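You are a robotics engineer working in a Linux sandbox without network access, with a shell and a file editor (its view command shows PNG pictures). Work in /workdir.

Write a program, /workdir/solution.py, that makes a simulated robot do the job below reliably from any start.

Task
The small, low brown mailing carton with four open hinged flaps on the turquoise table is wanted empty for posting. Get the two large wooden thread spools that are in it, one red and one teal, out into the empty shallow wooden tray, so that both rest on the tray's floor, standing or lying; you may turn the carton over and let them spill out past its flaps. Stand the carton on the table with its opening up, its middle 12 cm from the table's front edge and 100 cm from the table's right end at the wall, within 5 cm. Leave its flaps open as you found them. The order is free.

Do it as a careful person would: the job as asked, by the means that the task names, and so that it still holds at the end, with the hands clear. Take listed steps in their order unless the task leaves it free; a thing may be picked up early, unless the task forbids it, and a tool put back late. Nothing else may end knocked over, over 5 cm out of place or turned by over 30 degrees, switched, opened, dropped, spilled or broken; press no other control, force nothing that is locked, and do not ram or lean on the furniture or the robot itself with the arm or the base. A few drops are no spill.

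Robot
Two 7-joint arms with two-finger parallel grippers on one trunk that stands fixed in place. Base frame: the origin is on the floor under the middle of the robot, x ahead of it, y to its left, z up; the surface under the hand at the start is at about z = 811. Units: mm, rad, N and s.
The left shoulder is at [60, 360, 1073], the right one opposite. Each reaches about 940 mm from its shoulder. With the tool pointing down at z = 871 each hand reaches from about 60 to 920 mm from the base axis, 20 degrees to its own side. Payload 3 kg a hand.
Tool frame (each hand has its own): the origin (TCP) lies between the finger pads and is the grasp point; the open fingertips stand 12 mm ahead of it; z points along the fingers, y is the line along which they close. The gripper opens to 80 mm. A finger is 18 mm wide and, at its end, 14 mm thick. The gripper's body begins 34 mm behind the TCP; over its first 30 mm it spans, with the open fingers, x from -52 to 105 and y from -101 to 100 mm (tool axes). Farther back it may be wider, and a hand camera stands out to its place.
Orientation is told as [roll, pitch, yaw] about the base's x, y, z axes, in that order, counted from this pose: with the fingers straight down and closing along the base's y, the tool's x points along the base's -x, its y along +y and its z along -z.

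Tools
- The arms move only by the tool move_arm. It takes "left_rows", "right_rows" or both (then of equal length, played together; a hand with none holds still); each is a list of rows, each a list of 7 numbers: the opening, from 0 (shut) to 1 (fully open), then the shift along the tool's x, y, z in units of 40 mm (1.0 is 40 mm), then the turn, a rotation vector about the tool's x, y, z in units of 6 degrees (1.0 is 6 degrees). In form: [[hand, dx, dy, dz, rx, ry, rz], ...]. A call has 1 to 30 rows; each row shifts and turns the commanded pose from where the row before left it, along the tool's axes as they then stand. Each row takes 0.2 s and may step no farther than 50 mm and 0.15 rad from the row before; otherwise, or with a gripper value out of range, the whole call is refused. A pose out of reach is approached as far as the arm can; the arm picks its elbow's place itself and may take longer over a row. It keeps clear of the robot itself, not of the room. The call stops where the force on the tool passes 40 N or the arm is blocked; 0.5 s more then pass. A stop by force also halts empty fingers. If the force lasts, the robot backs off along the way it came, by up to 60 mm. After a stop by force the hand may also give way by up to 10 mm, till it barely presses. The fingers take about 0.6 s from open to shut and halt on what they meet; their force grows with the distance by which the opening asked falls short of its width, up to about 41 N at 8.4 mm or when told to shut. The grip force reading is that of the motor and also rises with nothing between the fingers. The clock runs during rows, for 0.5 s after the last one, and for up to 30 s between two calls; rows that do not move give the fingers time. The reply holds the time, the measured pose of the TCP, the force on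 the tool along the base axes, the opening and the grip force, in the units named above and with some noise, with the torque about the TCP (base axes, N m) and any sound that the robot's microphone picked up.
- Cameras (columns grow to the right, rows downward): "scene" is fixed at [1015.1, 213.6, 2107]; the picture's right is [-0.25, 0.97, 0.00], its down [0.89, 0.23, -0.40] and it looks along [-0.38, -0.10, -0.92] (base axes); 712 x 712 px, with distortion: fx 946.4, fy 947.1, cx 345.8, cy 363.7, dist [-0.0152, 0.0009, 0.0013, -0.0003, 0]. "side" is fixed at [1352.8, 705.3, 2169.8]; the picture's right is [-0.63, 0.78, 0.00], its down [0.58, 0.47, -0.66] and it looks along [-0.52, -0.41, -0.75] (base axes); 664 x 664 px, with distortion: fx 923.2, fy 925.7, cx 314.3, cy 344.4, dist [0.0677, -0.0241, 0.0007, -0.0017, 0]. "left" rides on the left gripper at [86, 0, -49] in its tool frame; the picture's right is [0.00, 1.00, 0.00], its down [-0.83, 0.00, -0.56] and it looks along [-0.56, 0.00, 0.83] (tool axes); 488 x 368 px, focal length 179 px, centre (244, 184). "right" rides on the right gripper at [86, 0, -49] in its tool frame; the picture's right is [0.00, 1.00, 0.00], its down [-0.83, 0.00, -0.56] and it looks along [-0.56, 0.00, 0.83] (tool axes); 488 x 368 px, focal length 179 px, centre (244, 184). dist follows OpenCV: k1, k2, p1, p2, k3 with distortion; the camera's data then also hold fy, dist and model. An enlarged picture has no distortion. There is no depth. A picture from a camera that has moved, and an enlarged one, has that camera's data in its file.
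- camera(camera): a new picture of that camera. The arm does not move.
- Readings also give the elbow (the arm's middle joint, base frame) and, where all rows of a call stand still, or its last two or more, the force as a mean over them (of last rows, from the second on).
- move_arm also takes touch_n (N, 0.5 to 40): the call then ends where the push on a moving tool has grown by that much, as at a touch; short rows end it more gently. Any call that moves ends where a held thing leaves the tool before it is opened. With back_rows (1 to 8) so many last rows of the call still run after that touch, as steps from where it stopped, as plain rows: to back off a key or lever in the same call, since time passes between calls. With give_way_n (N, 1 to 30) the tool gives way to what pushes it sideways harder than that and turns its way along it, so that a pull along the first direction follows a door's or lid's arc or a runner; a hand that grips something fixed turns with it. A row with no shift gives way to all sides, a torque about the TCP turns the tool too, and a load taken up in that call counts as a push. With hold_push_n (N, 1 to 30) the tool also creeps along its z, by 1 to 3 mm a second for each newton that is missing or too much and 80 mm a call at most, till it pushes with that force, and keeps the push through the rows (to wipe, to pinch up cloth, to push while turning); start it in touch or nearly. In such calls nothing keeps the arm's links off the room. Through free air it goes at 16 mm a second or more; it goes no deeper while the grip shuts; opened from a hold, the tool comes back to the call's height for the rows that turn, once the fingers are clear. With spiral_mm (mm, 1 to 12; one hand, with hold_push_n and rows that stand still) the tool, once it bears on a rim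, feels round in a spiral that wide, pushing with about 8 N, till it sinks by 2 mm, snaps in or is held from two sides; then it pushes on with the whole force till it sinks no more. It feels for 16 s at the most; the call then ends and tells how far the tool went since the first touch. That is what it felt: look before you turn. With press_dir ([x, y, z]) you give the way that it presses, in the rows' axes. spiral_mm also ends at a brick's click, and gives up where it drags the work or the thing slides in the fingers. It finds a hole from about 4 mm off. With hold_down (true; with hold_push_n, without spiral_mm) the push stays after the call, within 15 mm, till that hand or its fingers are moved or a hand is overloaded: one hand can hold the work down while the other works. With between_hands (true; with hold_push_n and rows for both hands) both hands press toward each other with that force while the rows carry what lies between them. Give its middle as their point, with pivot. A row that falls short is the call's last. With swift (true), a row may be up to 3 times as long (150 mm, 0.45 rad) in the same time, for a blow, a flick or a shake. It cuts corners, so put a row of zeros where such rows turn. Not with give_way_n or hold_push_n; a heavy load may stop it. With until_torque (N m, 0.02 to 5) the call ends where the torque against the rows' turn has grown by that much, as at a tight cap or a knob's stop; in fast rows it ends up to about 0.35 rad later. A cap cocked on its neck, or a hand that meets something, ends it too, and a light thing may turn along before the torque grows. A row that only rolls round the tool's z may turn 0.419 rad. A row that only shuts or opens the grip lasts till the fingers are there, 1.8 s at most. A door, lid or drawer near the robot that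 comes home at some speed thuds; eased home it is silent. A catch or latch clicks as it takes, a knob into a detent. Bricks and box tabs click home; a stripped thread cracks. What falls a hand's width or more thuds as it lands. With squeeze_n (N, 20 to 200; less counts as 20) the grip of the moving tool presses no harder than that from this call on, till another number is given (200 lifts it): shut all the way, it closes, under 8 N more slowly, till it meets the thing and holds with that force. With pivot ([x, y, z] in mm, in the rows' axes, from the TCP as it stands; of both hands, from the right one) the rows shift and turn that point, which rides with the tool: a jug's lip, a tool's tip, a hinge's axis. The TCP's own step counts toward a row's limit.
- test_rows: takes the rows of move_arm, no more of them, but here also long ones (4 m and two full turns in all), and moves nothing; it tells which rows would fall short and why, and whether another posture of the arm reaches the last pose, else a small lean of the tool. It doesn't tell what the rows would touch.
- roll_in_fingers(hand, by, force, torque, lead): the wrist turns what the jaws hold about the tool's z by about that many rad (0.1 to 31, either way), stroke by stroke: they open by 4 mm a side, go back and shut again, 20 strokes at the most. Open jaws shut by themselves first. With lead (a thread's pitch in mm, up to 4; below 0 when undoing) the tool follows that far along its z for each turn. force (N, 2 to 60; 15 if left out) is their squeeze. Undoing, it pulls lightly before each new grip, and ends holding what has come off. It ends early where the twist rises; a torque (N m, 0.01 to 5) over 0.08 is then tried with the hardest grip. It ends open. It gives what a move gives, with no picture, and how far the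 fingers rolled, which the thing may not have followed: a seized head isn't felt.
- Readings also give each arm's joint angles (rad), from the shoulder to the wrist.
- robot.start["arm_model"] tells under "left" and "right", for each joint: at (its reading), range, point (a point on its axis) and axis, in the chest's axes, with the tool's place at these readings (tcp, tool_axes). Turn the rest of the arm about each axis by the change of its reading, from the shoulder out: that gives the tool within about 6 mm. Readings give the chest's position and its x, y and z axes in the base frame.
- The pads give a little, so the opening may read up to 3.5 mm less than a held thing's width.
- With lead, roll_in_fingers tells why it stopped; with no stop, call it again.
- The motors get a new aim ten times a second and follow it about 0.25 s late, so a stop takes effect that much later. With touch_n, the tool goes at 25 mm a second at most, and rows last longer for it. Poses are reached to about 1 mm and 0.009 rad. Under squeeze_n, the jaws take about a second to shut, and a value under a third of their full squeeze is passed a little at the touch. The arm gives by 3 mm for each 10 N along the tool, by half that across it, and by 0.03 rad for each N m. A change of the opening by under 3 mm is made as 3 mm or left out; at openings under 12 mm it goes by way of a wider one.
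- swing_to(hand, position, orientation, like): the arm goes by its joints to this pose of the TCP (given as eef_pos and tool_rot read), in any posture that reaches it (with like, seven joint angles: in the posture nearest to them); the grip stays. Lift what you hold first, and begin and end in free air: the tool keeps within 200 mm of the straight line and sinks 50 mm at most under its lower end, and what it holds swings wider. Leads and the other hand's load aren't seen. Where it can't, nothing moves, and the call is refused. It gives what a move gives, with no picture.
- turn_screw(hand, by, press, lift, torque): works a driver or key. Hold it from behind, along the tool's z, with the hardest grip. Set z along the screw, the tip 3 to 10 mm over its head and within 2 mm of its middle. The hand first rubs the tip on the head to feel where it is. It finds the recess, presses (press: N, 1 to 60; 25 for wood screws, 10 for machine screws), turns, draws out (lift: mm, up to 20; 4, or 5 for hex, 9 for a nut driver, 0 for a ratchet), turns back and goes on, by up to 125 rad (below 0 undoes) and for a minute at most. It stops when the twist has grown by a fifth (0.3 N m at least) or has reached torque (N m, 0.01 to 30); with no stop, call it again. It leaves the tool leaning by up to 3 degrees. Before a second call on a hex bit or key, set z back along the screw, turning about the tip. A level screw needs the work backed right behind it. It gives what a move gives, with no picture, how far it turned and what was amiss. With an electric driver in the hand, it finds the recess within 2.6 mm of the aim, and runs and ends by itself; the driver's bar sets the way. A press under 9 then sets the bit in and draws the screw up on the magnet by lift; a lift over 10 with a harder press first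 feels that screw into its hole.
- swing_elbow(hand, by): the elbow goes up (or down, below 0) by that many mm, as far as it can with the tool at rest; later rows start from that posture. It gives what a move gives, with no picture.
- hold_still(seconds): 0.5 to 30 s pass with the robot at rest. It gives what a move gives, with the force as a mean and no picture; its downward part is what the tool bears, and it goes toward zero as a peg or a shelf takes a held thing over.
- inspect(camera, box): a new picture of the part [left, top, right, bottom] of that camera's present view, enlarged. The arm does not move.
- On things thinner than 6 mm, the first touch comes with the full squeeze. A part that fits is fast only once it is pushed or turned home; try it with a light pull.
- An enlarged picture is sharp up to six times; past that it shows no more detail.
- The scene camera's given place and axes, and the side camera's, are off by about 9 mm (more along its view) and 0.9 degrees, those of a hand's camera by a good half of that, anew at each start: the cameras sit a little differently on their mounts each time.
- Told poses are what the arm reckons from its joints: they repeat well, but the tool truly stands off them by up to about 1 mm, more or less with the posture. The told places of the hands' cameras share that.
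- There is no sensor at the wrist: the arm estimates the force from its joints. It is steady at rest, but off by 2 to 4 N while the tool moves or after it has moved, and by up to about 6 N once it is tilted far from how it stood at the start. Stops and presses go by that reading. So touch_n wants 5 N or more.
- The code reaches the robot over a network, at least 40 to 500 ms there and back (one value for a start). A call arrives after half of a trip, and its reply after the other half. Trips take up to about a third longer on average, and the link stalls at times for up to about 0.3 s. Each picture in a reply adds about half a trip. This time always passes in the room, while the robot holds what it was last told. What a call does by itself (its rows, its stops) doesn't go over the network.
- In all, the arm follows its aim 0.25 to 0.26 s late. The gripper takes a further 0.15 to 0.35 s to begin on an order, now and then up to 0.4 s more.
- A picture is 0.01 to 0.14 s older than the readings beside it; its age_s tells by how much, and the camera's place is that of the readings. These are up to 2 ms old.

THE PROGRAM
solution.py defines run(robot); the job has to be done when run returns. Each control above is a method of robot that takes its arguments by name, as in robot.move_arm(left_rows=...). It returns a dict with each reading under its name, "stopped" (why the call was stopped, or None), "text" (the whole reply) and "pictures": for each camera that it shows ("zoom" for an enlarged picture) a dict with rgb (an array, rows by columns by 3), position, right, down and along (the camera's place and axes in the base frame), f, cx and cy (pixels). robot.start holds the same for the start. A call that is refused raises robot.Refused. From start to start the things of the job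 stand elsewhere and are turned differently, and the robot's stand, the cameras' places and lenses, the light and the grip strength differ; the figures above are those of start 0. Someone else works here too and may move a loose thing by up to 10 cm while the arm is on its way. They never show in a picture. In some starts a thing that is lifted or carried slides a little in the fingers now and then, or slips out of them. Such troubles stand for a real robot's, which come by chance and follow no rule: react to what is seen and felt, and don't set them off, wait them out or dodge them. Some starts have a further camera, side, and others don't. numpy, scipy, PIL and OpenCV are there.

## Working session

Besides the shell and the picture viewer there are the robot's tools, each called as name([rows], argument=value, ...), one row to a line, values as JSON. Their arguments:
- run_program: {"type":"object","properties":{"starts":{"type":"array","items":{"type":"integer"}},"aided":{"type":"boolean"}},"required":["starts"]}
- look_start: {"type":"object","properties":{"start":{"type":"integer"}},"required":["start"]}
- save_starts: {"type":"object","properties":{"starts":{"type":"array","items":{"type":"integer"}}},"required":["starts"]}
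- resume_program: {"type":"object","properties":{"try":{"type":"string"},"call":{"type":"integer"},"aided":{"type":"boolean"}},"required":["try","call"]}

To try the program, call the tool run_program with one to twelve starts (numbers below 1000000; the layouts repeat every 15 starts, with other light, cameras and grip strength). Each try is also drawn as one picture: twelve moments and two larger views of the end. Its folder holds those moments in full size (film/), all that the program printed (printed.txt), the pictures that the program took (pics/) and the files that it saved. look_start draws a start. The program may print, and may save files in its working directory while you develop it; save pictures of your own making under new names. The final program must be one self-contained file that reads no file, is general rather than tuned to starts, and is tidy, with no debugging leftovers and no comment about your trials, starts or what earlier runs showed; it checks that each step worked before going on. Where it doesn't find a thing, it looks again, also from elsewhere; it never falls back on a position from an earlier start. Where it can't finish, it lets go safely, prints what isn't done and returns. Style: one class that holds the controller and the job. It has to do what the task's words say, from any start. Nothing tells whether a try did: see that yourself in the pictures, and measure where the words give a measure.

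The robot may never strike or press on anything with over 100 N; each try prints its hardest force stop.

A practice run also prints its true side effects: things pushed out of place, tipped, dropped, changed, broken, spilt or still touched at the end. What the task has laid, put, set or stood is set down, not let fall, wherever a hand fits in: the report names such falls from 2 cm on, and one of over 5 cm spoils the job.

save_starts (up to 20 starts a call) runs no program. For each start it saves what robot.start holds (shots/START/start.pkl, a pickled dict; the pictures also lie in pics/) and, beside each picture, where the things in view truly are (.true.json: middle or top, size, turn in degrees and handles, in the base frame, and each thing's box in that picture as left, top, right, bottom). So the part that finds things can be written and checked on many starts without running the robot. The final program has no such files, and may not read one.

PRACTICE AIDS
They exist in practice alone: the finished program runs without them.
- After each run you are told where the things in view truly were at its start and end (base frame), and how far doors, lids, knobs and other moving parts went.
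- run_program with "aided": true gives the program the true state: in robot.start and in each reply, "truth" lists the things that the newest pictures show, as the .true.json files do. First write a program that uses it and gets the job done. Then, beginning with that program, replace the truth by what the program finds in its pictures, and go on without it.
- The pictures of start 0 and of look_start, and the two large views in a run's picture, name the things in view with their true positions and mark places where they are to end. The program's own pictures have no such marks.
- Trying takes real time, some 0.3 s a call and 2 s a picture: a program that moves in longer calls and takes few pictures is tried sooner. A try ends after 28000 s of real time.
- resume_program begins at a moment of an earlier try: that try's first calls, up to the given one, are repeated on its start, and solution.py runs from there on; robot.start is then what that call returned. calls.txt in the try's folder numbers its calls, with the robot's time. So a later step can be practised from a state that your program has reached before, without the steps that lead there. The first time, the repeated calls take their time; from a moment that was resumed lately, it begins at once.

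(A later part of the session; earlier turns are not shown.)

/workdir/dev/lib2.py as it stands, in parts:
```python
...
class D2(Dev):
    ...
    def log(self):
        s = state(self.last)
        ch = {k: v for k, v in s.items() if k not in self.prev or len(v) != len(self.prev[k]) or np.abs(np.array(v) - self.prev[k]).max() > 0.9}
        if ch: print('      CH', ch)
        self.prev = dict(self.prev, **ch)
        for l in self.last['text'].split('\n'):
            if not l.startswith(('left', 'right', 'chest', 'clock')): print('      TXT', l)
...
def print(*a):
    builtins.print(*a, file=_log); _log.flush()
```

```bash
cd /workdir
cat > dev/geo.py <<'E'
import numpy as np
from scipy.spatial.transform import Rotation as Rot

def loft(sections, step=7.0):
    """points on the edges of a stack of polygons"""
    S = [np.asarray(s, float) for s in sections]
    segs = [(s[i], s[(i + 1) % len(s)]) for s in S for i in range(len(s))]
    segs += [(a[i], b[i]) for a, b in zip(S, S[1:]) for i in range(len(a))]
    return np.vstack([np.linspace(a, b, int(np.linalg.norm(b - a) / step) + 2) for a, b in segs])

def rect(x0, x1, y0, y1, z):
    return [(x0, y0, z), (x1, y0, z), (x1, y1, z), (x0, y1, z)]

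def octa(xm, xe, y, z):
    return [(xm, -30, z), (xm, 30, z), (xe, y, z), (-xe, y, z), (-xm, 30, z), (-xm, -30, z), (-xe, -y, z), (xe, -y, z)]

BODY = np.unique(np.round(np.vstack([
    loft([octa(17, 17, 92, -34), octa(20, 19, 101, -44), octa(32, 20, 101, -100)]),
    loft([octa(44, 22, 95, -110), octa(44, 22, 95, -135)], 14),
    loft([rect(-52, -20, -17, 17, -44), rect(-52, -20, -17, 17, -82)]),
    loft([[(98, y, -45), (112, y, -65), (92, y, -79), (77, y, -58)] for y in (-13, 13)]),
    np.linspace((85, 0, -63), (30, 0, -87), 8),
    loft([[(46 * np.cos(a), 46 * np.sin(a), z) for a in np.arange(12) * np.pi / 6] for z in (-107, -230)], 14),
]), 0), axis=0)
FINGER = np.unique(np.round(loft([rect(-9, 9, 0, 14, 12), rect(-9, 9, 0, 15, -6), rect(-10.5, 10.5, 5, 26, -27)], 6), 1), axis=0)

def fingers(w):
    f = FINGER + [0, w / 2, 0]
    return np.vstack([f, f * [1, -1, 1]])

def carton_boxes(angles=(165.2, 110, 110, 110)):
    """frame: x toward the low flap, y along the length, z from table"""
    B = [(np.array([0, 0, 2.0]), np.eye(3), np.array([85, 120, 2.0]))]
    for k, a in enumerate(angles):
        n = np.array([np.cos(k * np.pi / 2), np.sin(k * np.pi / 2), 0]); t = np.cross([0, 0, 1.0], n); z = np.array([0, 0, 1.0])
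        r, half, hz = (85, 120, 98) if k % 2 == 0 else (120, 85, 93)
        B.append((n * (r - 2) + z * 48, np.column_stack([n, t, z]), np.array([2, half, 48.0])))
        d = -n * np.cos(np.radians(a)) + z * np.sin(np.radians(a))
        B.append((n * r + z * hz + d * 41.5, np.column_stack([d, t, np.cross(d, t)]), np.array([41.5, half - 2, 2.0])))
    return B

def box_dist(P, B):
    out = np.full(P.shape[:-1], 1e9)
    for c, R, h in B:
        q = np.abs((P - c) @ R) - h
        out = np.minimum(out, np.linalg.norm(np.maximum(q, 0), axis=-1) + np.minimum(q.max(-1), 0))
    return out

def cyl_dist(P, c, axis, r=19, h=28):
    d = P - c; a = d @ axis; q = np.stack([np.sqrt(np.maximum((d * d).sum(-1) - a * a, 0)) - r, np.abs(a) - h], -1)
    return np.linalg.norm(np.maximum(q, 0), axis=-1) + np.minimum(q.max(-1), 0)

class Grid:
    def __init__(self, B, step=2.0):
        self.lo = np.array([-200, -220, -20.0]); self.step = step
        g = np.stack(np.meshgrid(*[np.arange(l, h, step) for l, h in zip(self.lo, (230, 220, 220))], indexing='ij'), -1).astype(np.float32)
        self.d = np.minimum(box_dist(g, B), g[..., 2]).astype(np.float32)
    def __call__(self, P):
        i = np.clip(np.round((P - self.lo) / self.step).astype(int), 0, np.array(self.d.shape) - 1)
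        return self.d[i[..., 0], i[..., 1], i[..., 2]]

def orient(yaw, phi, theta):
    """yaw 0: tool x along +x of the carton frame"""
    a = np.stack(np.broadcast_arrays(yaw, phi, theta), -1).reshape(-1, 3)
    return Rot.from_euler('z', a[:, 0], degrees=True).as_matrix() @ np.diag([1.0, -1, -1]) @ Rot.from_euler('XY', a[:, 1:], degrees=True).as_matrix()
E
cat > dev/cover.py <<'E'
import sys; sys.path.insert(0,'dev')
from geo import *
G = Grid(carton_boxes(), 1.5)
print(len(BODY), len(FINGER))
yaws = np.r_[np.arange(-40, 41, 10), -90, 90, -70, 70, -110, 110, np.arange(150, 211, 10)]
g = np.stack(np.meshgrid(yaws, np.arange(0, 46, 5), np.arange(-40, 51, 5), indexing='ij'), -1).reshape(-1, 3)
g = np.vstack([g, g[g[:, 1] > 0] * [1, -1, 1]])
R = orient(*g.T)
def stand(depth):
    # TCP relative to the spool's foot, with the far pad `depth` past the top edge
    y, z = R[:, :, 1], R[:, :, 2]
    yh = y * [1, 1, 0]; yh /= np.linalg.norm(yh, axis=1)[:, None]
    s = np.where(y[:, 2] >= 0, 1, -1)[:, None]
    edge = np.array([0, 0, 56.0]) + s * yh * 19
    return edge, s * y, z
for mode in ('pinch', 'rake871', 'rake853'):
    print(mode)
    cands = []
    if mode == 'pinch':
        edge, y, z = stand(0)
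        for w, gap in ((80, 5), (80, 12), (80, 21), (70, 5), (62, 5), (62, 12)):
            for depth in (8,):
                T = edge + y * (gap - w / 2) + z * (depth - 12)
                F = np.einsum('nij,pj->npi', R, np.vstack([fingers(w), BODY])) + T[:, None]
                own = cyl_dist(F, np.array([0, 0, 28.0]), np.array([0, 0, 1.0])).min(1)
                own = np.minimum(own, F[..., 2].min(1))
                ok = own > 2
                cands.append((F[ok].astype(np.float32) + np.float32([0, 0, 4]), own[ok], np.c_[g[ok], np.full(ok.sum(), w), np.full(ok.sum(), gap)]))
    else:
        P = np.einsum('nij,pj->npi', R, np.vstack([fingers(0), BODY]))
        nf = len(fingers(0))
        low = P[np.arange(len(P)), P[:, :nf, 2].argmin(1)]
        F = P - low[:, None] + [0, 0, int(mode[4:]) - 811]
        own = F[..., 2].min(1) - 4; ok = own > 2
        cands.append((F[ok].astype(np.float32), own[ok], np.c_[g[ok], np.zeros((ok.sum(), 2))]))
    F = np.concatenate([c[0] for c in cands]); own = np.concatenate([c[1] for c in cands]); par = np.concatenate([c[2] for c in cands])
    for v in (-55, -40, -28, -10, 10, 28, 55):
        row = []
        for u in (0, 30, 50, 65, 75, 85, 95):
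            alive = np.arange(len(F)); cl = own.copy()
            for sub in (slice(0, None, 16), slice(None)):
                cl[alive] = np.minimum(own[alive], G(F[alive][:, sub] + np.float32([v, u, 0])).min(1))
                alive = alive[cl[alive] > 0.5]
            if len(alive) == 0: row.append('%-22s' % '   -'); continue
            sc = np.minimum(cl[alive], 7) - 0.01 * np.abs(par[alive, 1:3]).sum(1) - 0.002*np.abs(par[alive,0])
            b = alive[sc.argmax()]
            row.append('%-22s' % ('%4.1f(%d,%d,%d,%d)' % (cl[b], *par[b, :4])))
        print('%4d' % v, ''.join(row), flush=True)
E
time python3 dev/cover.py
```

```text
618 68
pinch
 -55  7.0(180,0,40,80)      7.0(190,-20,40,80)    6.0(0,30,-40,70)      2.5(20,30,-15,80)     1.5(170,-35,20,70)      -                     -                  
 -40  8.5(150,5,30,80)      7.4(160,0,35,80)      7.2(150,-15,50,62)    4.1(40,35,5,62)       4.0(40,35,5,62)         -                     -                  
 -28  7.1(0,0,-5,80)        8.2(20,10,0,80)       7.1(30,20,5,80)       7.1(40,25,5,80)       4.5(40,25,10,80)        -                     -                  
 -10  7.9(0,0,0,80)         7.1(-20,10,0,80)      7.7(0,20,10,80)       8.0(40,20,15,80)      6.0(40,30,30,70)        -                     -                  
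  10 11.7(0,0,5,80)         7.2(20,5,5,80)       11.0(10,20,15,80)      7.5(30,25,20,80)      6.0(40,25,40,70)      0.5(90,10,0,62)       0.5(90,10,0,62)      
  28  8.1(0,0,5,80)         7.9(10,5,10,80)       8.3(20,15,20,80)      6.8(20,20,25,80)      4.5(30,30,40,70)      0.7(90,-10,0,62)      1.0(90,-10,0,62)     
  55  9.6(0,0,10,80)        9.7(0,10,15,80)       7.6(0,25,25,80)       5.4(10,30,30,70)      0.8(-20,30,-10,70)      -                     -                  
rake871
 -55  9.5(0,0,-25,0)        8.5(0,20,-25,0)      10.8(40,40,0,0)        7.6(30,45,0,0)        7.6(30,45,0,0)        7.8(0,45,-30,0)       3.0(-20,45,-40,0)    
 -40  9.3(0,0,-15,0)        8.3(30,20,0,0)        7.4(10,25,0,0)        7.7(10,35,0,0)        7.8(10,40,0,0)        7.5(20,45,5,0)        3.0(20,45,-5,0)      
 -28 17.5(0,0,0,0)          9.2(0,15,0,0)        10.2(0,25,0,0)         9.3(0,35,0,0)         7.1(0,40,0,0)         8.6(10,45,5,0)        4.5(150,-45,50,0)    
 -10 12.8(0,0,0,0)          8.1(-30,-5,0,0)       8.5(0,25,0,0)         9.3(-20,35,0,0)       7.2(-20,35,0,0)       8.0(-10,45,5,0)       4.5(150,-45,40,0)    
  10  7.8(0,0,0,0)          8.1(-30,-5,0,0)      13.7(-40,20,0,0)       7.4(-40,25,0,0)      10.0(-20,40,5,0)       7.0(10,40,10,0)       5.6(40,45,50,0)      
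  28 13.1(0,0,5,0)          7.2(-40,5,0,0)       12.4(-70,10,0,0)      12.4(-70,10,0,0)       7.9(-90,10,0,0)       7.0(-90,10,-20,0)     6.0(-90,15,-30,0)    
  55  8.0(0,0,10,0)         7.2(0,15,10,0)        7.6(0,25,15,0)        8.0(0,35,15,0)        8.0(0,40,15,0)        9.5(0,45,20,0)        3.5(90,-35,45,0)     
rake853
 -55  8.0(0,0,-30,0)        7.2(40,45,0,0)        7.2(40,45,0,0)        8.0(0,40,-35,0)       5.8(10,45,-30,0)      2.3(-10,45,-40,0)     1.3(200,-45,0,0)     
 -40  8.0(30,20,-25,0)      7.1(30,30,0,0)        7.1(30,30,0,0)        9.0(40,40,5,0)        8.6(40,45,10,0)       4.5(40,45,10,0)       1.3(210,-45,0,0)     
 -28  7.0(-20,15,0,0)       7.8(30,20,5,0)        9.6(40,30,5,0)        8.9(30,35,10,0)       8.3(40,35,15,0)       9.0(40,45,20,0)       1.3(200,-45,0,0)     
 -10 14.5(0,0,10,0)         7.6(40,15,5,0)        7.0(-20,30,5,0)       9.9(10,35,15,0)       8.3(30,35,20,0)       7.3(10,45,20,0)       2.7(20,45,30,0)      
  10 10.5(0,0,10,0)         8.0(-40,15,5,0)       9.5(0,30,15,0)        8.1(30,30,20,0)       8.3(30,35,20,0)       9.0(30,40,25,0)       3.0(20,45,30,0)      
  28 14.5(0,0,15,0)        10.9(-40,15,10,0)      8.6(-40,25,10,0)      7.8(10,35,20,0)       7.6(10,40,25,0)       7.2(10,45,30,0)       3.8(40,40,50,0)      
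  55  8.0(0,0,15,0)         9.2(0,20,20,0)        7.2(0,30,20,0)        9.9(0,40,30,0)        7.1(10,40,30,0)       4.5(10,45,35,0)       1.5(90,-30,15,0)     
real	0m56.636s
user	0m46.894s
sys	0m9.790s
```

```bash
cd /workdir; ls; cat dev/lib.py dev/lib2.py dev/e4.py
```

```text
dev
mont.py
pics
runs
shots
solution.py
start0
summ.py
view
import pickle, time
import numpy as np
import cv2
from scipy.spatial.transform import Rotation as Rot

DOWN = np.diag([-1.0, 1.0, -1.0])

def rot(roll=0, pitch=0, yaw=0):
    return Rot.from_euler('xyz', np.radians([roll, pitch, yaw])).as_matrix() @ DOWN

class Dev:
    def __init__(self, robot):
        self.r = robot
        self.last = robot.start
        self.grip = {h: min(1.0, robot.start[h + '_width'] / 80) for h in ('left', 'right')}
        self.saved = {}
    def pose(self, h):
        return np.array(self.last[h + '_eef_pos']), Rot.from_euler('xyz', self.last[h + '_tool_rot']).as_matrix() @ DOWN
    def rows(self, h, p1, R1, step=40, turn=0.14, n=None):
        p0, R0 = self.pose(h)
        rv = Rot.from_matrix(R0.T @ R1).as_rotvec()
        d = np.asarray(p1, float) - p0
        n = n or max(1, int(np.ceil(max(np.linalg.norm(d) / step, np.linalg.norm(rv) / turn))))
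        out = []
        R = R0
        for i in range(n):
            out.append([self.grip[h], *(R.T @ d / n / 40), *(rv / n / np.radians(6))])
            R = R @ Rot.from_rotvec(rv / n).as_matrix()
        return [[float(v) for v in r] for r in out]
    def go(self, h, p, R=None, step=40, turn=0.14, **kw):
        if R is None: R = self.pose(h)[1]
        rows = self.rows(h, p, R, step, turn)
        for i in range(0, len(rows), 30):
            self.last = self.r.move_arm(**{h + '_rows': rows[i:i + 30]}, **kw)
            if self.last['stopped']: break
        q, Q = self.pose(h)
        print(h, 'go', np.round(p, 1), '->', q, 'ang err', round(np.degrees(np.linalg.norm(Rot.from_matrix(Q.T @ R).as_rotvec())), 2), 'F', self.last[h + '_contact_force'], 'w', self.last[h+'_width'], 'stopped', self.last['stopped'], 't', self.last['clock'], list(self.last.get('pictures', {})))
        return self.last
    def jaw(self, h, w, **kw):
        self.grip[h] = w / 80
        self.last = self.r.move_arm(**{h + '_rows': [[w / 80, 0, 0, 0, 0, 0, 0]]}, **kw)
        print(h, 'jaw', w, '->', self.last[h + '_width'], self.last[h + '_grasp_force'], 'F', self.last[h + '_contact_force'], self.last['stopped'])
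    def cam(self, c, name=None):
        r = self.r.camera(camera=c)
        if name: self.saved[name] = dict(r['pictures'][c], reply={k: v for k, v in r.items() if k != 'pictures'})
        return r
    def zoom(self, c, box, name=None):
        r = self.r.inspect(camera=c, box=box)
        if name: self.saved[name] = dict(r['pictures']['zoom'], reply={k: v for k, v in r.items() if k != 'pictures'})
        return r
    def save(self):
        pickle.dump(self.saved, open('saved.pkl', 'wb'))
    def truth(self, r, keys=('large', 'mailing', 'wool')):
        for t in r.get('truth', []):
            if any(t['name'].startswith(k) for k in keys):
                print('   ', t['name'], t.get('centre', t.get('top')), t.get('yaw', ''), t.get('tilt', ''), t.get('now', ''))
def things(r, name):
    return [t for t in r['truth'] if t['name'] == name]

def state(r):
    out = {}
    sp = things(r, 'large wooden thread spool')
    for i, t in enumerate(sp): out['spool%d' % i] = t['centre'] + [t['tilt']]
    for t in things(r, 'mailing carton'): out['carton'] = t['centre'] + [t['yaw'], t['tilt']]
    for t in things(r, 'wool tray'):
        if 'top' in t: out['tray'] = t['top'] + [t['yaw']]
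    out['flaps'] = [t['now'] for n in ('front', 'back', 'left', 'right') for t in things(r, 'mailing carton %s flap' % n)]
    return out

class D2(Dev):
    prev = {}
    def log(self):
        s = state(self.last)
        ch = {k: v for k, v in s.items() if k not in self.prev or len(v) != len(self.prev[k]) or np.abs(np.array(v) - self.prev[k]).max() > 0.9}
        if ch: print('      CH', ch)
        self.prev = dict(self.prev, **ch)
        for l in self.last['text'].split('\n'):
            if not l.startswith(('left', 'right', 'chest', 'clock')): print('      TXT', l)
    def go(self, *a, **k):
        r = super().go(*a, **k); self.log(); return r
    def jaw(self, *a, **k):
        super().jaw(*a, **k); self.log()

def frame(xdir, tilt):
    x = np.array([xdir[0], xdir[1], 0.0]); z = np.array([0, 0, -1.0]); y = np.cross(z, x)
    return np.column_stack([x, y, z]) @ Rot.from_euler('y', tilt, degrees=True).as_matrix()


import builtins
_log = open('log.txt', 'w')
def print(*a):
    builtins.print(*a, file=_log); _log.flush()
def run(robot):
    d = D2(robot)
    d.log()
    def carton():
        c = things(d.last, 'mailing carton')[0]
        a = np.radians(c['yaw'])
        return np.array(c['centre']), np.array([np.sin(a), -np.cos(a), 0])
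    def creep(h, p, R, step=45):
        p0 = d.pose(h)[0]; n = max(1, int(np.linalg.norm(p - p0) / step))
        for i in range(1, n + 1):
            d.go(h, p0 + (p - p0) * i / n, R, step=25)
    c, f = carton()
    h = 'left' if f[1] > 0.5 or c[1] > 150 else 'right'
    o = 'right' if h == 'left' else 'left'
    d.go(o, [420, 450 if o == 'left' else -450, 1200], rot())
    for k in range(3):
        def pick():
            c, f = carton()
            sp = [np.array(t['centre']) for t in things(d.last, 'large wooden thread spool') if t['tilt'] < 10]
            sp = [s for s in sp if abs(np.cross(f, s - c)[2]) < 14 and -32 < (s - c) @ f < 70]
            if not sp: return None, None
            s = max(sp, key=lambda s: (s - c) @ f)
            near = (s - c) @ f > -10
            R = frame(f, 13 if near else -3)
            return np.array([s[0], s[1], 861 if near else 868]) + (0 if near else 2 * f), R
        p, R = pick()
        if p is None: break
        d.go(h, [p[0], p[1], 1100], R)
        creep(h, np.array([p[0], p[1], 925]), R, 40)
        d.last = robot.hold_still(seconds=2); d.log()
        p2, R2 = pick()
        if p2 is None or np.linalg.norm(p2 - p) > 4:
            d.go(h, [p[0], p[1], 1060], R); continue
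        d.go(h, p, R, touch_n=8)
        d.jaw(h, 0)
        dz = p[2] - 815
        creep(h, np.array([p[0], p[1], 1005 + dz]), R)
        def place():
            tr = np.array([t for t in things(d.last, 'wool tray') if 'top' in t][0]['top'])
            return tr + ([-60, 95 - 55 * min(k, 1), 0] if h == 'left' else [-30 + 60 * min(k, 1), -30, 0])
        q = place()
        creep(h, np.array([q[0], q[1], 1005 + dz]), R, 60)
        q = place()
        creep(h, np.array([q[0], q[1], 816 + dz + 15]), R, 60)
        d.go(h, [q[0], q[1], 816 + dz - 3], R, touch_n=6)
        d.jaw(h, 80)
        d.go(h, [q[0], q[1], 1060], R)
    tb = np.array(things(d.last, 'turquoise table top')[0]['top'])
    goal = tb + [-230, 300, 0]
    def flap():
        c, f = carton()
        s = np.cross([0, 0, 1.0], f)
        opts = [(-f, 85, 909), (s, 120, 904), (-s, 120, 904)]
        n, r, z = max(opts, key=lambda o: o[0] @ [-1, -0.8, 0])
        up = n * np.sin(np.radians(20)) + np.array([0, 0, np.cos(np.radians(20))])
        p = np.array([c[0], c[1], z]) + n * r + up * 66
        zt = -up; x = np.cross([0, 0, 1.0], n)
        Rc = d.pose(h)[1]
        if x @ Rc[:, 0] + 0.5 * x @ [-1, -0.3 if h == 'right' else 0.3, 0] < 0: x = -x
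        return p, np.column_stack([x, np.cross(zt, x), zt]), up
    print('FLAP')
    for i in range(2):
        p, R, up = flap()
        d.go(h, p + up * 100, R)
        d.go(h, p + up * 45, R)
        d.last = robot.hold_still(seconds=2); d.log()
        if np.linalg.norm(flap()[0] - p) < 4: break
    d.go(h, p, R, touch_n=8)
    d.jaw(h, 0)
    c, f = carton()
    if abs(f[1]) > 0.7: goal[0] -= 5
    sh = goal - c; sh[2] = 0
    creep(h, d.pose(h)[0] + sh, R)
    d.jaw(h, 50)
    d.go(h, d.pose(h)[0] + up * 100, R)
    print('goal', goal, state(d.last))
```

```bash
cd /workdir; cat dev/geo.py dev/cover.py dev/e2.py; ls runs shots shots/0 shots/0/pics; cat shots/0/pics/*right*.true.json | head -100
```

```text
import numpy as np
from scipy.spatial.transform import Rotation as Rot

def loft(sections, step=7.0):
    """points on the edges of a stack of polygons"""
    S = [np.asarray(s, float) for s in sections]
    segs = [(s[i], s[(i + 1) % len(s)]) for s in S for i in range(len(s))]
    segs += [(a[i], b[i]) for a, b in zip(S, S[1:]) for i in range(len(a))]
    return np.vstack([np.linspace(a, b, int(np.linalg.norm(b - a) / step) + 2) for a, b in segs])

def rect(x0, x1, y0, y1, z):
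    return [(x0, y0, z), (x1, y0, z), (x1, y1, z), (x0, y1, z)]

def octa(xm, xe, y, z):
    return [(xm, -30, z), (xm, 30, z), (xe, y, z), (-xe, y, z), (-xm, 30, z), (-xm, -30, z), (-xe, -y, z), (xe, -y, z)]

BODY = np.unique(np.round(np.vstack([
    loft([octa(17, 17, 92, -34), octa(20, 19, 101, -44), octa(32, 20, 101, -100)]),
    loft([octa(44, 22, 95, -110), octa(44, 22, 95, -135)], 14),
    loft([rect(-52, -20, -17, 17, -44), rect(-52, -20, -17, 17, -82)]),
    loft([[(98, y, -45), (112, y, -65), (92, y, -79), (77, y, -58)] for y in (-13, 13)]),
    np.linspace((85, 0, -63), (30, 0, -87), 8),
    loft([[(46 * np.cos(a), 46 * np.sin(a), z) for a in np.arange(12) * np.pi / 6] for z in (-107, -230)], 14),
]), 0), axis=0)
FINGER = np.unique(np.round(loft([rect(-9, 9, 0, 14, 12), rect(-9, 9, 0, 15, -6), rect(-10.5, 10.5, 5, 26, -27)], 6), 1), axis=0)

def fingers(w):
    f = FINGER + [0, w / 2, 0]
    return np.vstack([f, f * [1, -1, 1]])

def carton_boxes(angles=(165.2, 110, 110, 110)):
    """frame: x toward the low flap, y along the length, z from table"""
    B = [(np.array([0, 0, 2.0]), np.eye(3), np.array([85, 120, 2.0]))]
    for k, a in enumerate(angles):
        n = np.array([np.cos(k * np.pi / 2), np.sin(k * np.pi / 2), 0]); t = np.cross([0, 0, 1.0], n); z = np.array([0, 0, 1.0])
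        r, half, hz = (85, 120, 98) if k % 2 == 0 else (120, 85, 93)
        B.append((n * (r - 2) + z * 48, np.column_stack([n, t, z]), np.array([2, half, 48.0])))
        d = -n * np.cos(np.radians(a)) + z * np.sin(np.radians(a))
        B.append((n * r + z * hz + d * 41.5, np.column_stack([d, t, np.cross(d, t)]), np.array([41.5, half - 2, 2.0])))
    return B

def box_dist(P, B):
    out = np.full(P.shape[:-1], 1e9)
    for c, R, h in B:
        q = np.abs((P - c) @ R) - h
        out = np.minimum(out, np.linalg.norm(np.maximum(q, 0), axis=-1) + np.minimum(q.max(-1), 0))
    return out

def cyl_dist(P, c, axis, r=19, h=28):
    d = P - c; a = d @ axis; q = np.stack([np.sqrt(np.maximum((d * d).sum(-1) - a * a, 0)) - r, np.abs(a) - h], -1)
    return np.linalg.norm(np.maximum(q, 0), axis=-1) + np.minimum(q.max(-1), 0)

class Grid:
    def __init__(self, B, step=2.0):
        self.lo = np.array([-200, -220, -20.0]); self.step = step
        g = np.stack(np.meshgrid(*[np.arange(l, h, step) for l, h in zip(self.lo, (230, 220, 220))], indexing='ij'), -1).astype(np.float32)
        self.d = np.minimum(box_dist(g, B), g[..., 2]).astype(np.float32)
    def __call__(self, P):
        i = np.clip(np.round((P - self.lo) / self.step).astype(int), 0, np.array(self.d.shape) - 1)
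        return self.d[i[..., 0], i[..., 1], i[..., 2]]

def orient(yaw, phi, theta):
    """yaw 0: tool x along +x of the carton frame"""
    a = np.stack(np.broadcast_arrays(yaw, phi, theta), -1).reshape(-1, 3)
    return Rot.from_euler('z', a[:, 0], degrees=True).as_matrix() @ np.diag([1.0, -1, -1]) @ Rot.from_euler('XY', a[:, 1:], degrees=True).as_matrix()
import sys; sys.path.insert(0,'dev')
from geo import *
G = Grid(carton_boxes(), 1.5)
print(len(BODY), len(FINGER))
yaws = np.r_[np.arange(-40, 41, 10), -90, 90, -70, 70, -110, 110, np.arange(150, 211, 10)]
g = np.stack(np.meshgrid(yaws, np.arange(0, 46, 5), np.arange(-40, 51, 5), indexing='ij'), -1).reshape(-1, 3)
g = np.vstack([g, g[g[:, 1] > 0] * [1, -1, 1]])
R = orient(*g.T)
def stand(depth):
    # TCP relative to the spool's foot, with the far pad `depth` past the top edge
    y, z = R[:, :, 1], R[:, :, 2]
    yh = y * [1, 1, 0]; yh /= np.linalg.norm(yh, axis=1)[:, None]
    s = np.where(y[:, 2] >= 0, 1, -1)[:, None]
    edge = np.array([0, 0, 56.0]) + s * yh * 19
    return edge, s * y, z
for mode in ('pinch', 'rake871', 'rake853'):
    print(mode)
    cands = []
    if mode == 'pinch':
        edge, y, z = stand(0)
        for w, gap in ((80, 5), (80, 12), (80, 21), (70, 5), (62, 5), (62, 12)):
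            for depth in (8,):
                T = edge + y * (gap - w / 2) + z * (depth - 12)
                F = np.einsum('nij,pj->npi', R, np.vstack([fingers(w), BODY])) + T[:, None]
                own = cyl_dist(F, np.array([0, 0, 28.0]), np.array([0, 0, 1.0])).min(1)
                own = np.minimum(own, F[..., 2].min(1))
                ok = own > 2
                cands.append((F[ok].astype(np.float32) + np.float32([0, 0, 4]), own[ok], np.c_[g[ok], np.full(ok.sum(), w), np.full(ok.sum(), gap)]))
    else:
        P = np.einsum('nij,pj->npi', R, np.vstack([fingers(0), BODY]))
        nf = len(fingers(0))
        low = P[np.arange(len(P)), P[:, :nf, 2].argmin(1)]
        F = P - low[:, None] + [0, 0, int(mode[4:]) - 811]
        own = F[..., 2].min(1) - 4; ok = own > 2
        cands.append((F[ok].astype(np.float32), own[ok], np.c_[g[ok], np.zeros((ok.sum(), 2))]))
    F = np.concatenate([c[0] for c in cands]); own = np.concatenate([c[1] for c in cands]); par = np.concatenate([c[2] for c in cands])
    for v in (-55, -40, -28, -10, 10, 28, 55):
        row = []
        for u in (0, 30, 50, 65, 75, 85, 95):
            alive = np.arange(len(F)); cl = own.copy()
            for sub in (slice(0, None, 16), slice(None)):
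                cl[alive] = np.minimum(own[alive], G(F[alive][:, sub] + np.float32([v, u, 0])).min(1))
                alive = alive[cl[alive] > 0.5]
            if len(alive) == 0: row.append('%-22s' % '   -'); continue
            sc = np.minimum(cl[alive], 7) - 0.01 * np.abs(par[alive, 1:3]).sum(1) - 0.002*np.abs(par[alive,0])
            b = alive[sc.argmax()]
            row.append('%-22s' % ('%4.1f(%d,%d,%d,%d)' % (cl[b], *par[b, :4])))
        print('%4d' % v, ''.join(row), flush=True)
def things(r, name):
    return [t for t in r['truth'] if t['name'] == name]

def state(r):
    out = {}
    sp = things(r, 'large wooden thread spool')
    for i, t in enumerate(sp): out['spool%d' % i] = t['centre'] + [t['tilt']]
    for t in things(r, 'mailing carton'): out['carton'] = t['centre'] + [t['yaw'], t['tilt']]
    for t in things(r, 'wool tray'):
        if 'top' in t: out['tray'] = t['top'] + [t['yaw']]
    out['flaps'] = [t['now'] for n in ('front', 'back', 'left', 'right') for t in things(r, 'mailing carton %s flap' % n)]
    return out

class D2(Dev):
    prev = {}
    def log(self):
        s = state(self.last)
        ch = {k: v for k, v in s.items() if k not in self.prev or len(v) != len(self.prev[k]) or np.abs(np.array(v) - self.prev[k]).max() > 0.9}
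        if ch: print('      CH', ch)
        self.prev = dict(self.prev, **ch)
        for l in self.last['text'].split('\n'):
            if not l.startswith(('left', 'right', 'chest', 'clock')): print('      TXT', l)
    def go(self, *a, **k):
        r = super().go(*a, **k); self.log(); return r
    def jaw(self, *a, **k):
        super().jaw(*a, **k); self.log()

def frame(xdir, tilt):
    x = np.array([xdir[0], xdir[1], 0.0]); z = np.array([0, 0, -1.0]); y = np.cross(z, x)
    return np.column_stack([x, y, z]) @ Rot.from_euler('y', tilt, degrees=True).as_matrix()

def run(robot):
    d = D2(robot)
    d.log()
    def carton():
        c = things(d.last, 'mailing carton')[0]
        a = np.radians(c['yaw'])
        return np.array(c['centre']), np.array([np.sin(a), -np.cos(a), 0])
    c, f = carton()
    h = 'left' if f[1] > 0.5 else 'right'
    o = 'right' if h == 'left' else 'left'
    d.go(o, [380, 520 if o == 'left' else -520, 1200], rot())
    for k in range(2):
        def pick():
            c, f = carton()
            sp = [np.array(t['centre']) for t in things(d.last, 'large wooden thread spool')]
            sp = [s for s in sp if np.linalg.norm((s - c)[:2]) < 130]
            s = max(sp, key=lambda s: (s - c) @ f)
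            near = (s - c) @ f > 0
            R = frame(f, 15 if near else -3)
            return np.array([s[0], s[1], 860 if near else 868]) + (0 if near else 2 * f), R
        p, R = pick()
        d.go(h, [p[0], p[1], 1100], R)
        p, R = pick()
        d.go(h, [p[0], p[1], 1000], R)
        p, R = pick()
        d.go(h, [p[0], p[1], 910], R, step=25)
        p2, R = pick()
        if np.linalg.norm(p2 - p) > 4:
            d.go(h, [p[0], p[1], 1020], R); p = p2
            d.go(h, [p[0], p[1], 1020], R)
            d.go(h, [p[0], p[1], 910], R, step=25)
        d.go(h, p, R, touch_n=8)
        d.jaw(h, 0)
        d.cam(h, 'held%d' % k)
        dz = p[2] - 815
        d.go(h, [p[0], p[1], 1005 + dz], R, step=25)
        tr = np.array([t for t in things(d.last, 'wool tray') if 'top' in t][0]['top'])
        q = tr + [-30 + 60 * k, 40 if h == 'left' else -30, 0]
        d.go(h, [q[0], q[1], 1005 + dz], R, step=25)
        tr = np.array([t for t in things(d.last, 'wool tray') if 'top' in t][0]['top'])
        q = tr + [-30 + 60 * k, 40 if h == 'left' else -30, 0]
        d.go(h, [q[0], q[1], 816 + dz + 15], R, step=25)
        d.go(h, [q[0], q[1], 816 + dz - 3], R, touch_n=6)
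        d.jaw(h, 80)
        d.go(h, [q[0], q[1], 1060], R)
    # slide
    tb = np.array(things(d.last, 'turquoise table top')[0]['top'])
    goal = tb + [-230, 300, 0]
    def flap():
        c, f = carton()
        s = np.cross([0, 0, 1.0], f)
        opts = [(-f, 85, 909), (s, 120, 904), (-s, 120, 904)]
        n, r, z = max(opts, key=lambda o: o[0] @ [-1, -0.8, 0])
        up = n * np.sin(np.radians(20)) + np.array([0, 0, np.cos(np.radians(20))])
        p = np.array([c[0], c[1], z]) + n * r + up * 66
        zt = -up; x = np.cross([0, 0, 1.0], n)
        Rc = d.pose(h)[1]
        if x @ Rc[:, 0] + 0.5 * x @ [-1, -0.3 if h == 'right' else 0.3, 0] < 0: x = -x
        return p, np.column_stack([x, np.cross(zt, x), zt]), up
    p, R, up = flap()
    d.go(h, p + up * 100, R)
    d.jaw(h, 50)
    p, R, up = flap()
    d.go(h, p + up * 45, R)
    p, R, up = flap()
    d.go(h, p, R, touch_n=8)
    d.jaw(h, 0)
    d.cam(h, 'flap')
    c, f = carton()
    if abs(f[1]) > 0.7: goal[0] -= 5
    sh = goal - c; sh[2] = 0
    d.go(h, d.pose(h)[0] + sh, R, step=12)
    d.jaw(h, 50)
    d.go(h, d.pose(h)[0] + up * 100, R)
    print('goal', goal, state(d.last))
    d.save()
runs:
002_start1
003_start0
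004_start0
004_start1
004_start5
005_start0
006_start10
006_start2
006_start3
006_start4
006_start6
006_start7
006_start8
006_start9

shots:
0
1
10
11
12
13
14
15
16
17
18
19
2
3
4
5
6
7
8
9

shots/0:
pics
start.pkl

shots/0/pics:
000_left.json
000_left.png
000_left.true.json
000_right.json
000_right.png
000_right.true.json
000_scene.json
000_scene.png
000_scene.true.json
000_side.json
000_side.png
000_side.true.json
{"time_s": 0.0, "things": [{"name": "large wooden thread spool", "centre": [630.0, 87.0, 843.0], "size": [38.0, 36.0, 56.0], "yaw": -91.0, "tilt": 0, "foot_top_z": [815.0, 871.0], "box": [332, 162, 360, 188]}, {"name": "wool tray", "top": [615.0, -220.0, 816.0], "size": [266.0, 206.0], "yaw": -90.0}, {"name": "large wooden thread spool", "centre": [574.0, 88.0, 843.0], "size": [38.0, 36.0, 56.0], "yaw": -91.0, "tilt": 0, "foot_top_z": [815.0, 871.0], "box": [339, 140, 370, 167]}, {"name": "mailing carton", "centre": [602.0, 88.0, 859.0], "size": [240.0, 170.0, 96.0], "yaw": -91.0, "tilt": 0, "foot_top_z": [811.0, 907.0], "box": [288, 121, 452, 212]}, {"name": "turquoise table top", "top": [840.0, -50.0, 811.0], "size": [1100.0, 680.0], "yaw": -90.0}, {"name": "mailing carton left flap", "centre": [605.0, 222.0, 943.0], "handles": [[605.0, 234.0, 970.0]], "moves": "turns", "axis": [-1.0, 0.02, 0.0], "pivot": [604.0, 208.0, 904.0], "now": 110.0, "shut_open": [0.0, 170.0], "box": [403, 142, 488, 237]}, {"name": "cream sewing machine pattern dial", "centre": [779.0, 192.0, 991.0], "handles": [[772.0, 192.0, 991.0]], "moves": "turns", "axis": [1.0, 0.0, 0.0], "pivot": [788.0, 192.0, 991.0], "now": 0.0, "shut_open": [0.0, 90.0], "box": [393, 261, 415, 278]}, {"name": "small plastic thread spool", "centre": [840.0, 275.0, 1072.0], "size": [31.0, 29.0, 44.0], "yaw":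 -11.0, "tilt": 0, "foot_top_z": [1050.0, 1094.0], "box": [444, 315, 481, 344]}, {"name": "mailing carton right flap", "centre": [599.0, -47.0, 943.0], "handles": [[599.0, -58.0, 970.0]], "moves": "turns", "axis": [1.0, -0.02, 0.0], "pivot": [600.0, -32.0, 904.0], "now": 110.0, "shut_open": [0.0, 170.0], "box": [291, 139, 314, 233]}, {"name": "cream sewing machine start button", "centre": [795.0, 432.0, 1011.0], "handles": [[791.0, 432.0, 1011.0]], "moves": "slides", "axis": [1.0, 0.0, 0.0], "now": -0.0, "shut_open": [0.0, 4.0]}, {"name": "mailing carton back flap", "centre": [702.0, 86.0, 948.0], "handles": [[714.0, 86.0, 977.0]], "moves": "turns", "axis": [0.02, 1.0, 0.0], "pivot": [687.0, 86.0, 909.0], "now": 110.0, "shut_open": [0.0, 170.0], "box": [297, 210, 424, 251]}, {"name": "cream sewing machine stitch length dial", "centre": [779.0, 192.0, 916.0], "handles": [[772.0, 192.0, 916.0]], "moves": "turns", "axis": [1.0, 0.0, 0.0], "pivot": [788.0, 192.0, 916.0], "now": 90.0, "shut_open": [0.0, 180.0]}, {"name": "mailing carton front flap", "centre": [476.0, 90.0, 919.0], "handles": [[446.0, 91.0, 926.0]], "moves": "turns", "axis": [-0.02, -1.0, 0.0], "pivot": [517.0, 90.0, 909.0], "now": 165.2, "shut_open": [0.0, 170.0], "box": [315, 84, 488, 140]}, {"name": "cream sewing machine handwheel", "centre": [840.0, 130.0, 991.0], "handles": [[840.0, 128.0, 991.0]], "moves": "turns", "axis": [0.0, -1.0, 0.0], "pivot": [840.0, 142.0, 991.0], "now": 0.0, "shut_open": [0.0, 360.0], "box": [355, 264, 377, 285]}, {"name": "cream sewing machine foot lifter", "centre": [798.0, 465.0, 986.0], "handles": [[784.0, 468.0, 986.0]], "moves": "turns", "axis": [0.0, -1.0, 0.0], "pivot": [840.0, 462.0, 986.0], "now": 0.0, "shut_open": [0.0, 55.0]}, {"name": "cream sewing machine", "centre":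 [840.0, 310.0, 935.0], "size": [344.0, 156.0, 249.0], "yaw": -90.0, "tilt": 0, "foot_top_z": [811.0, 1060.0], "box": [342, 208, 488, 330]}]}
```

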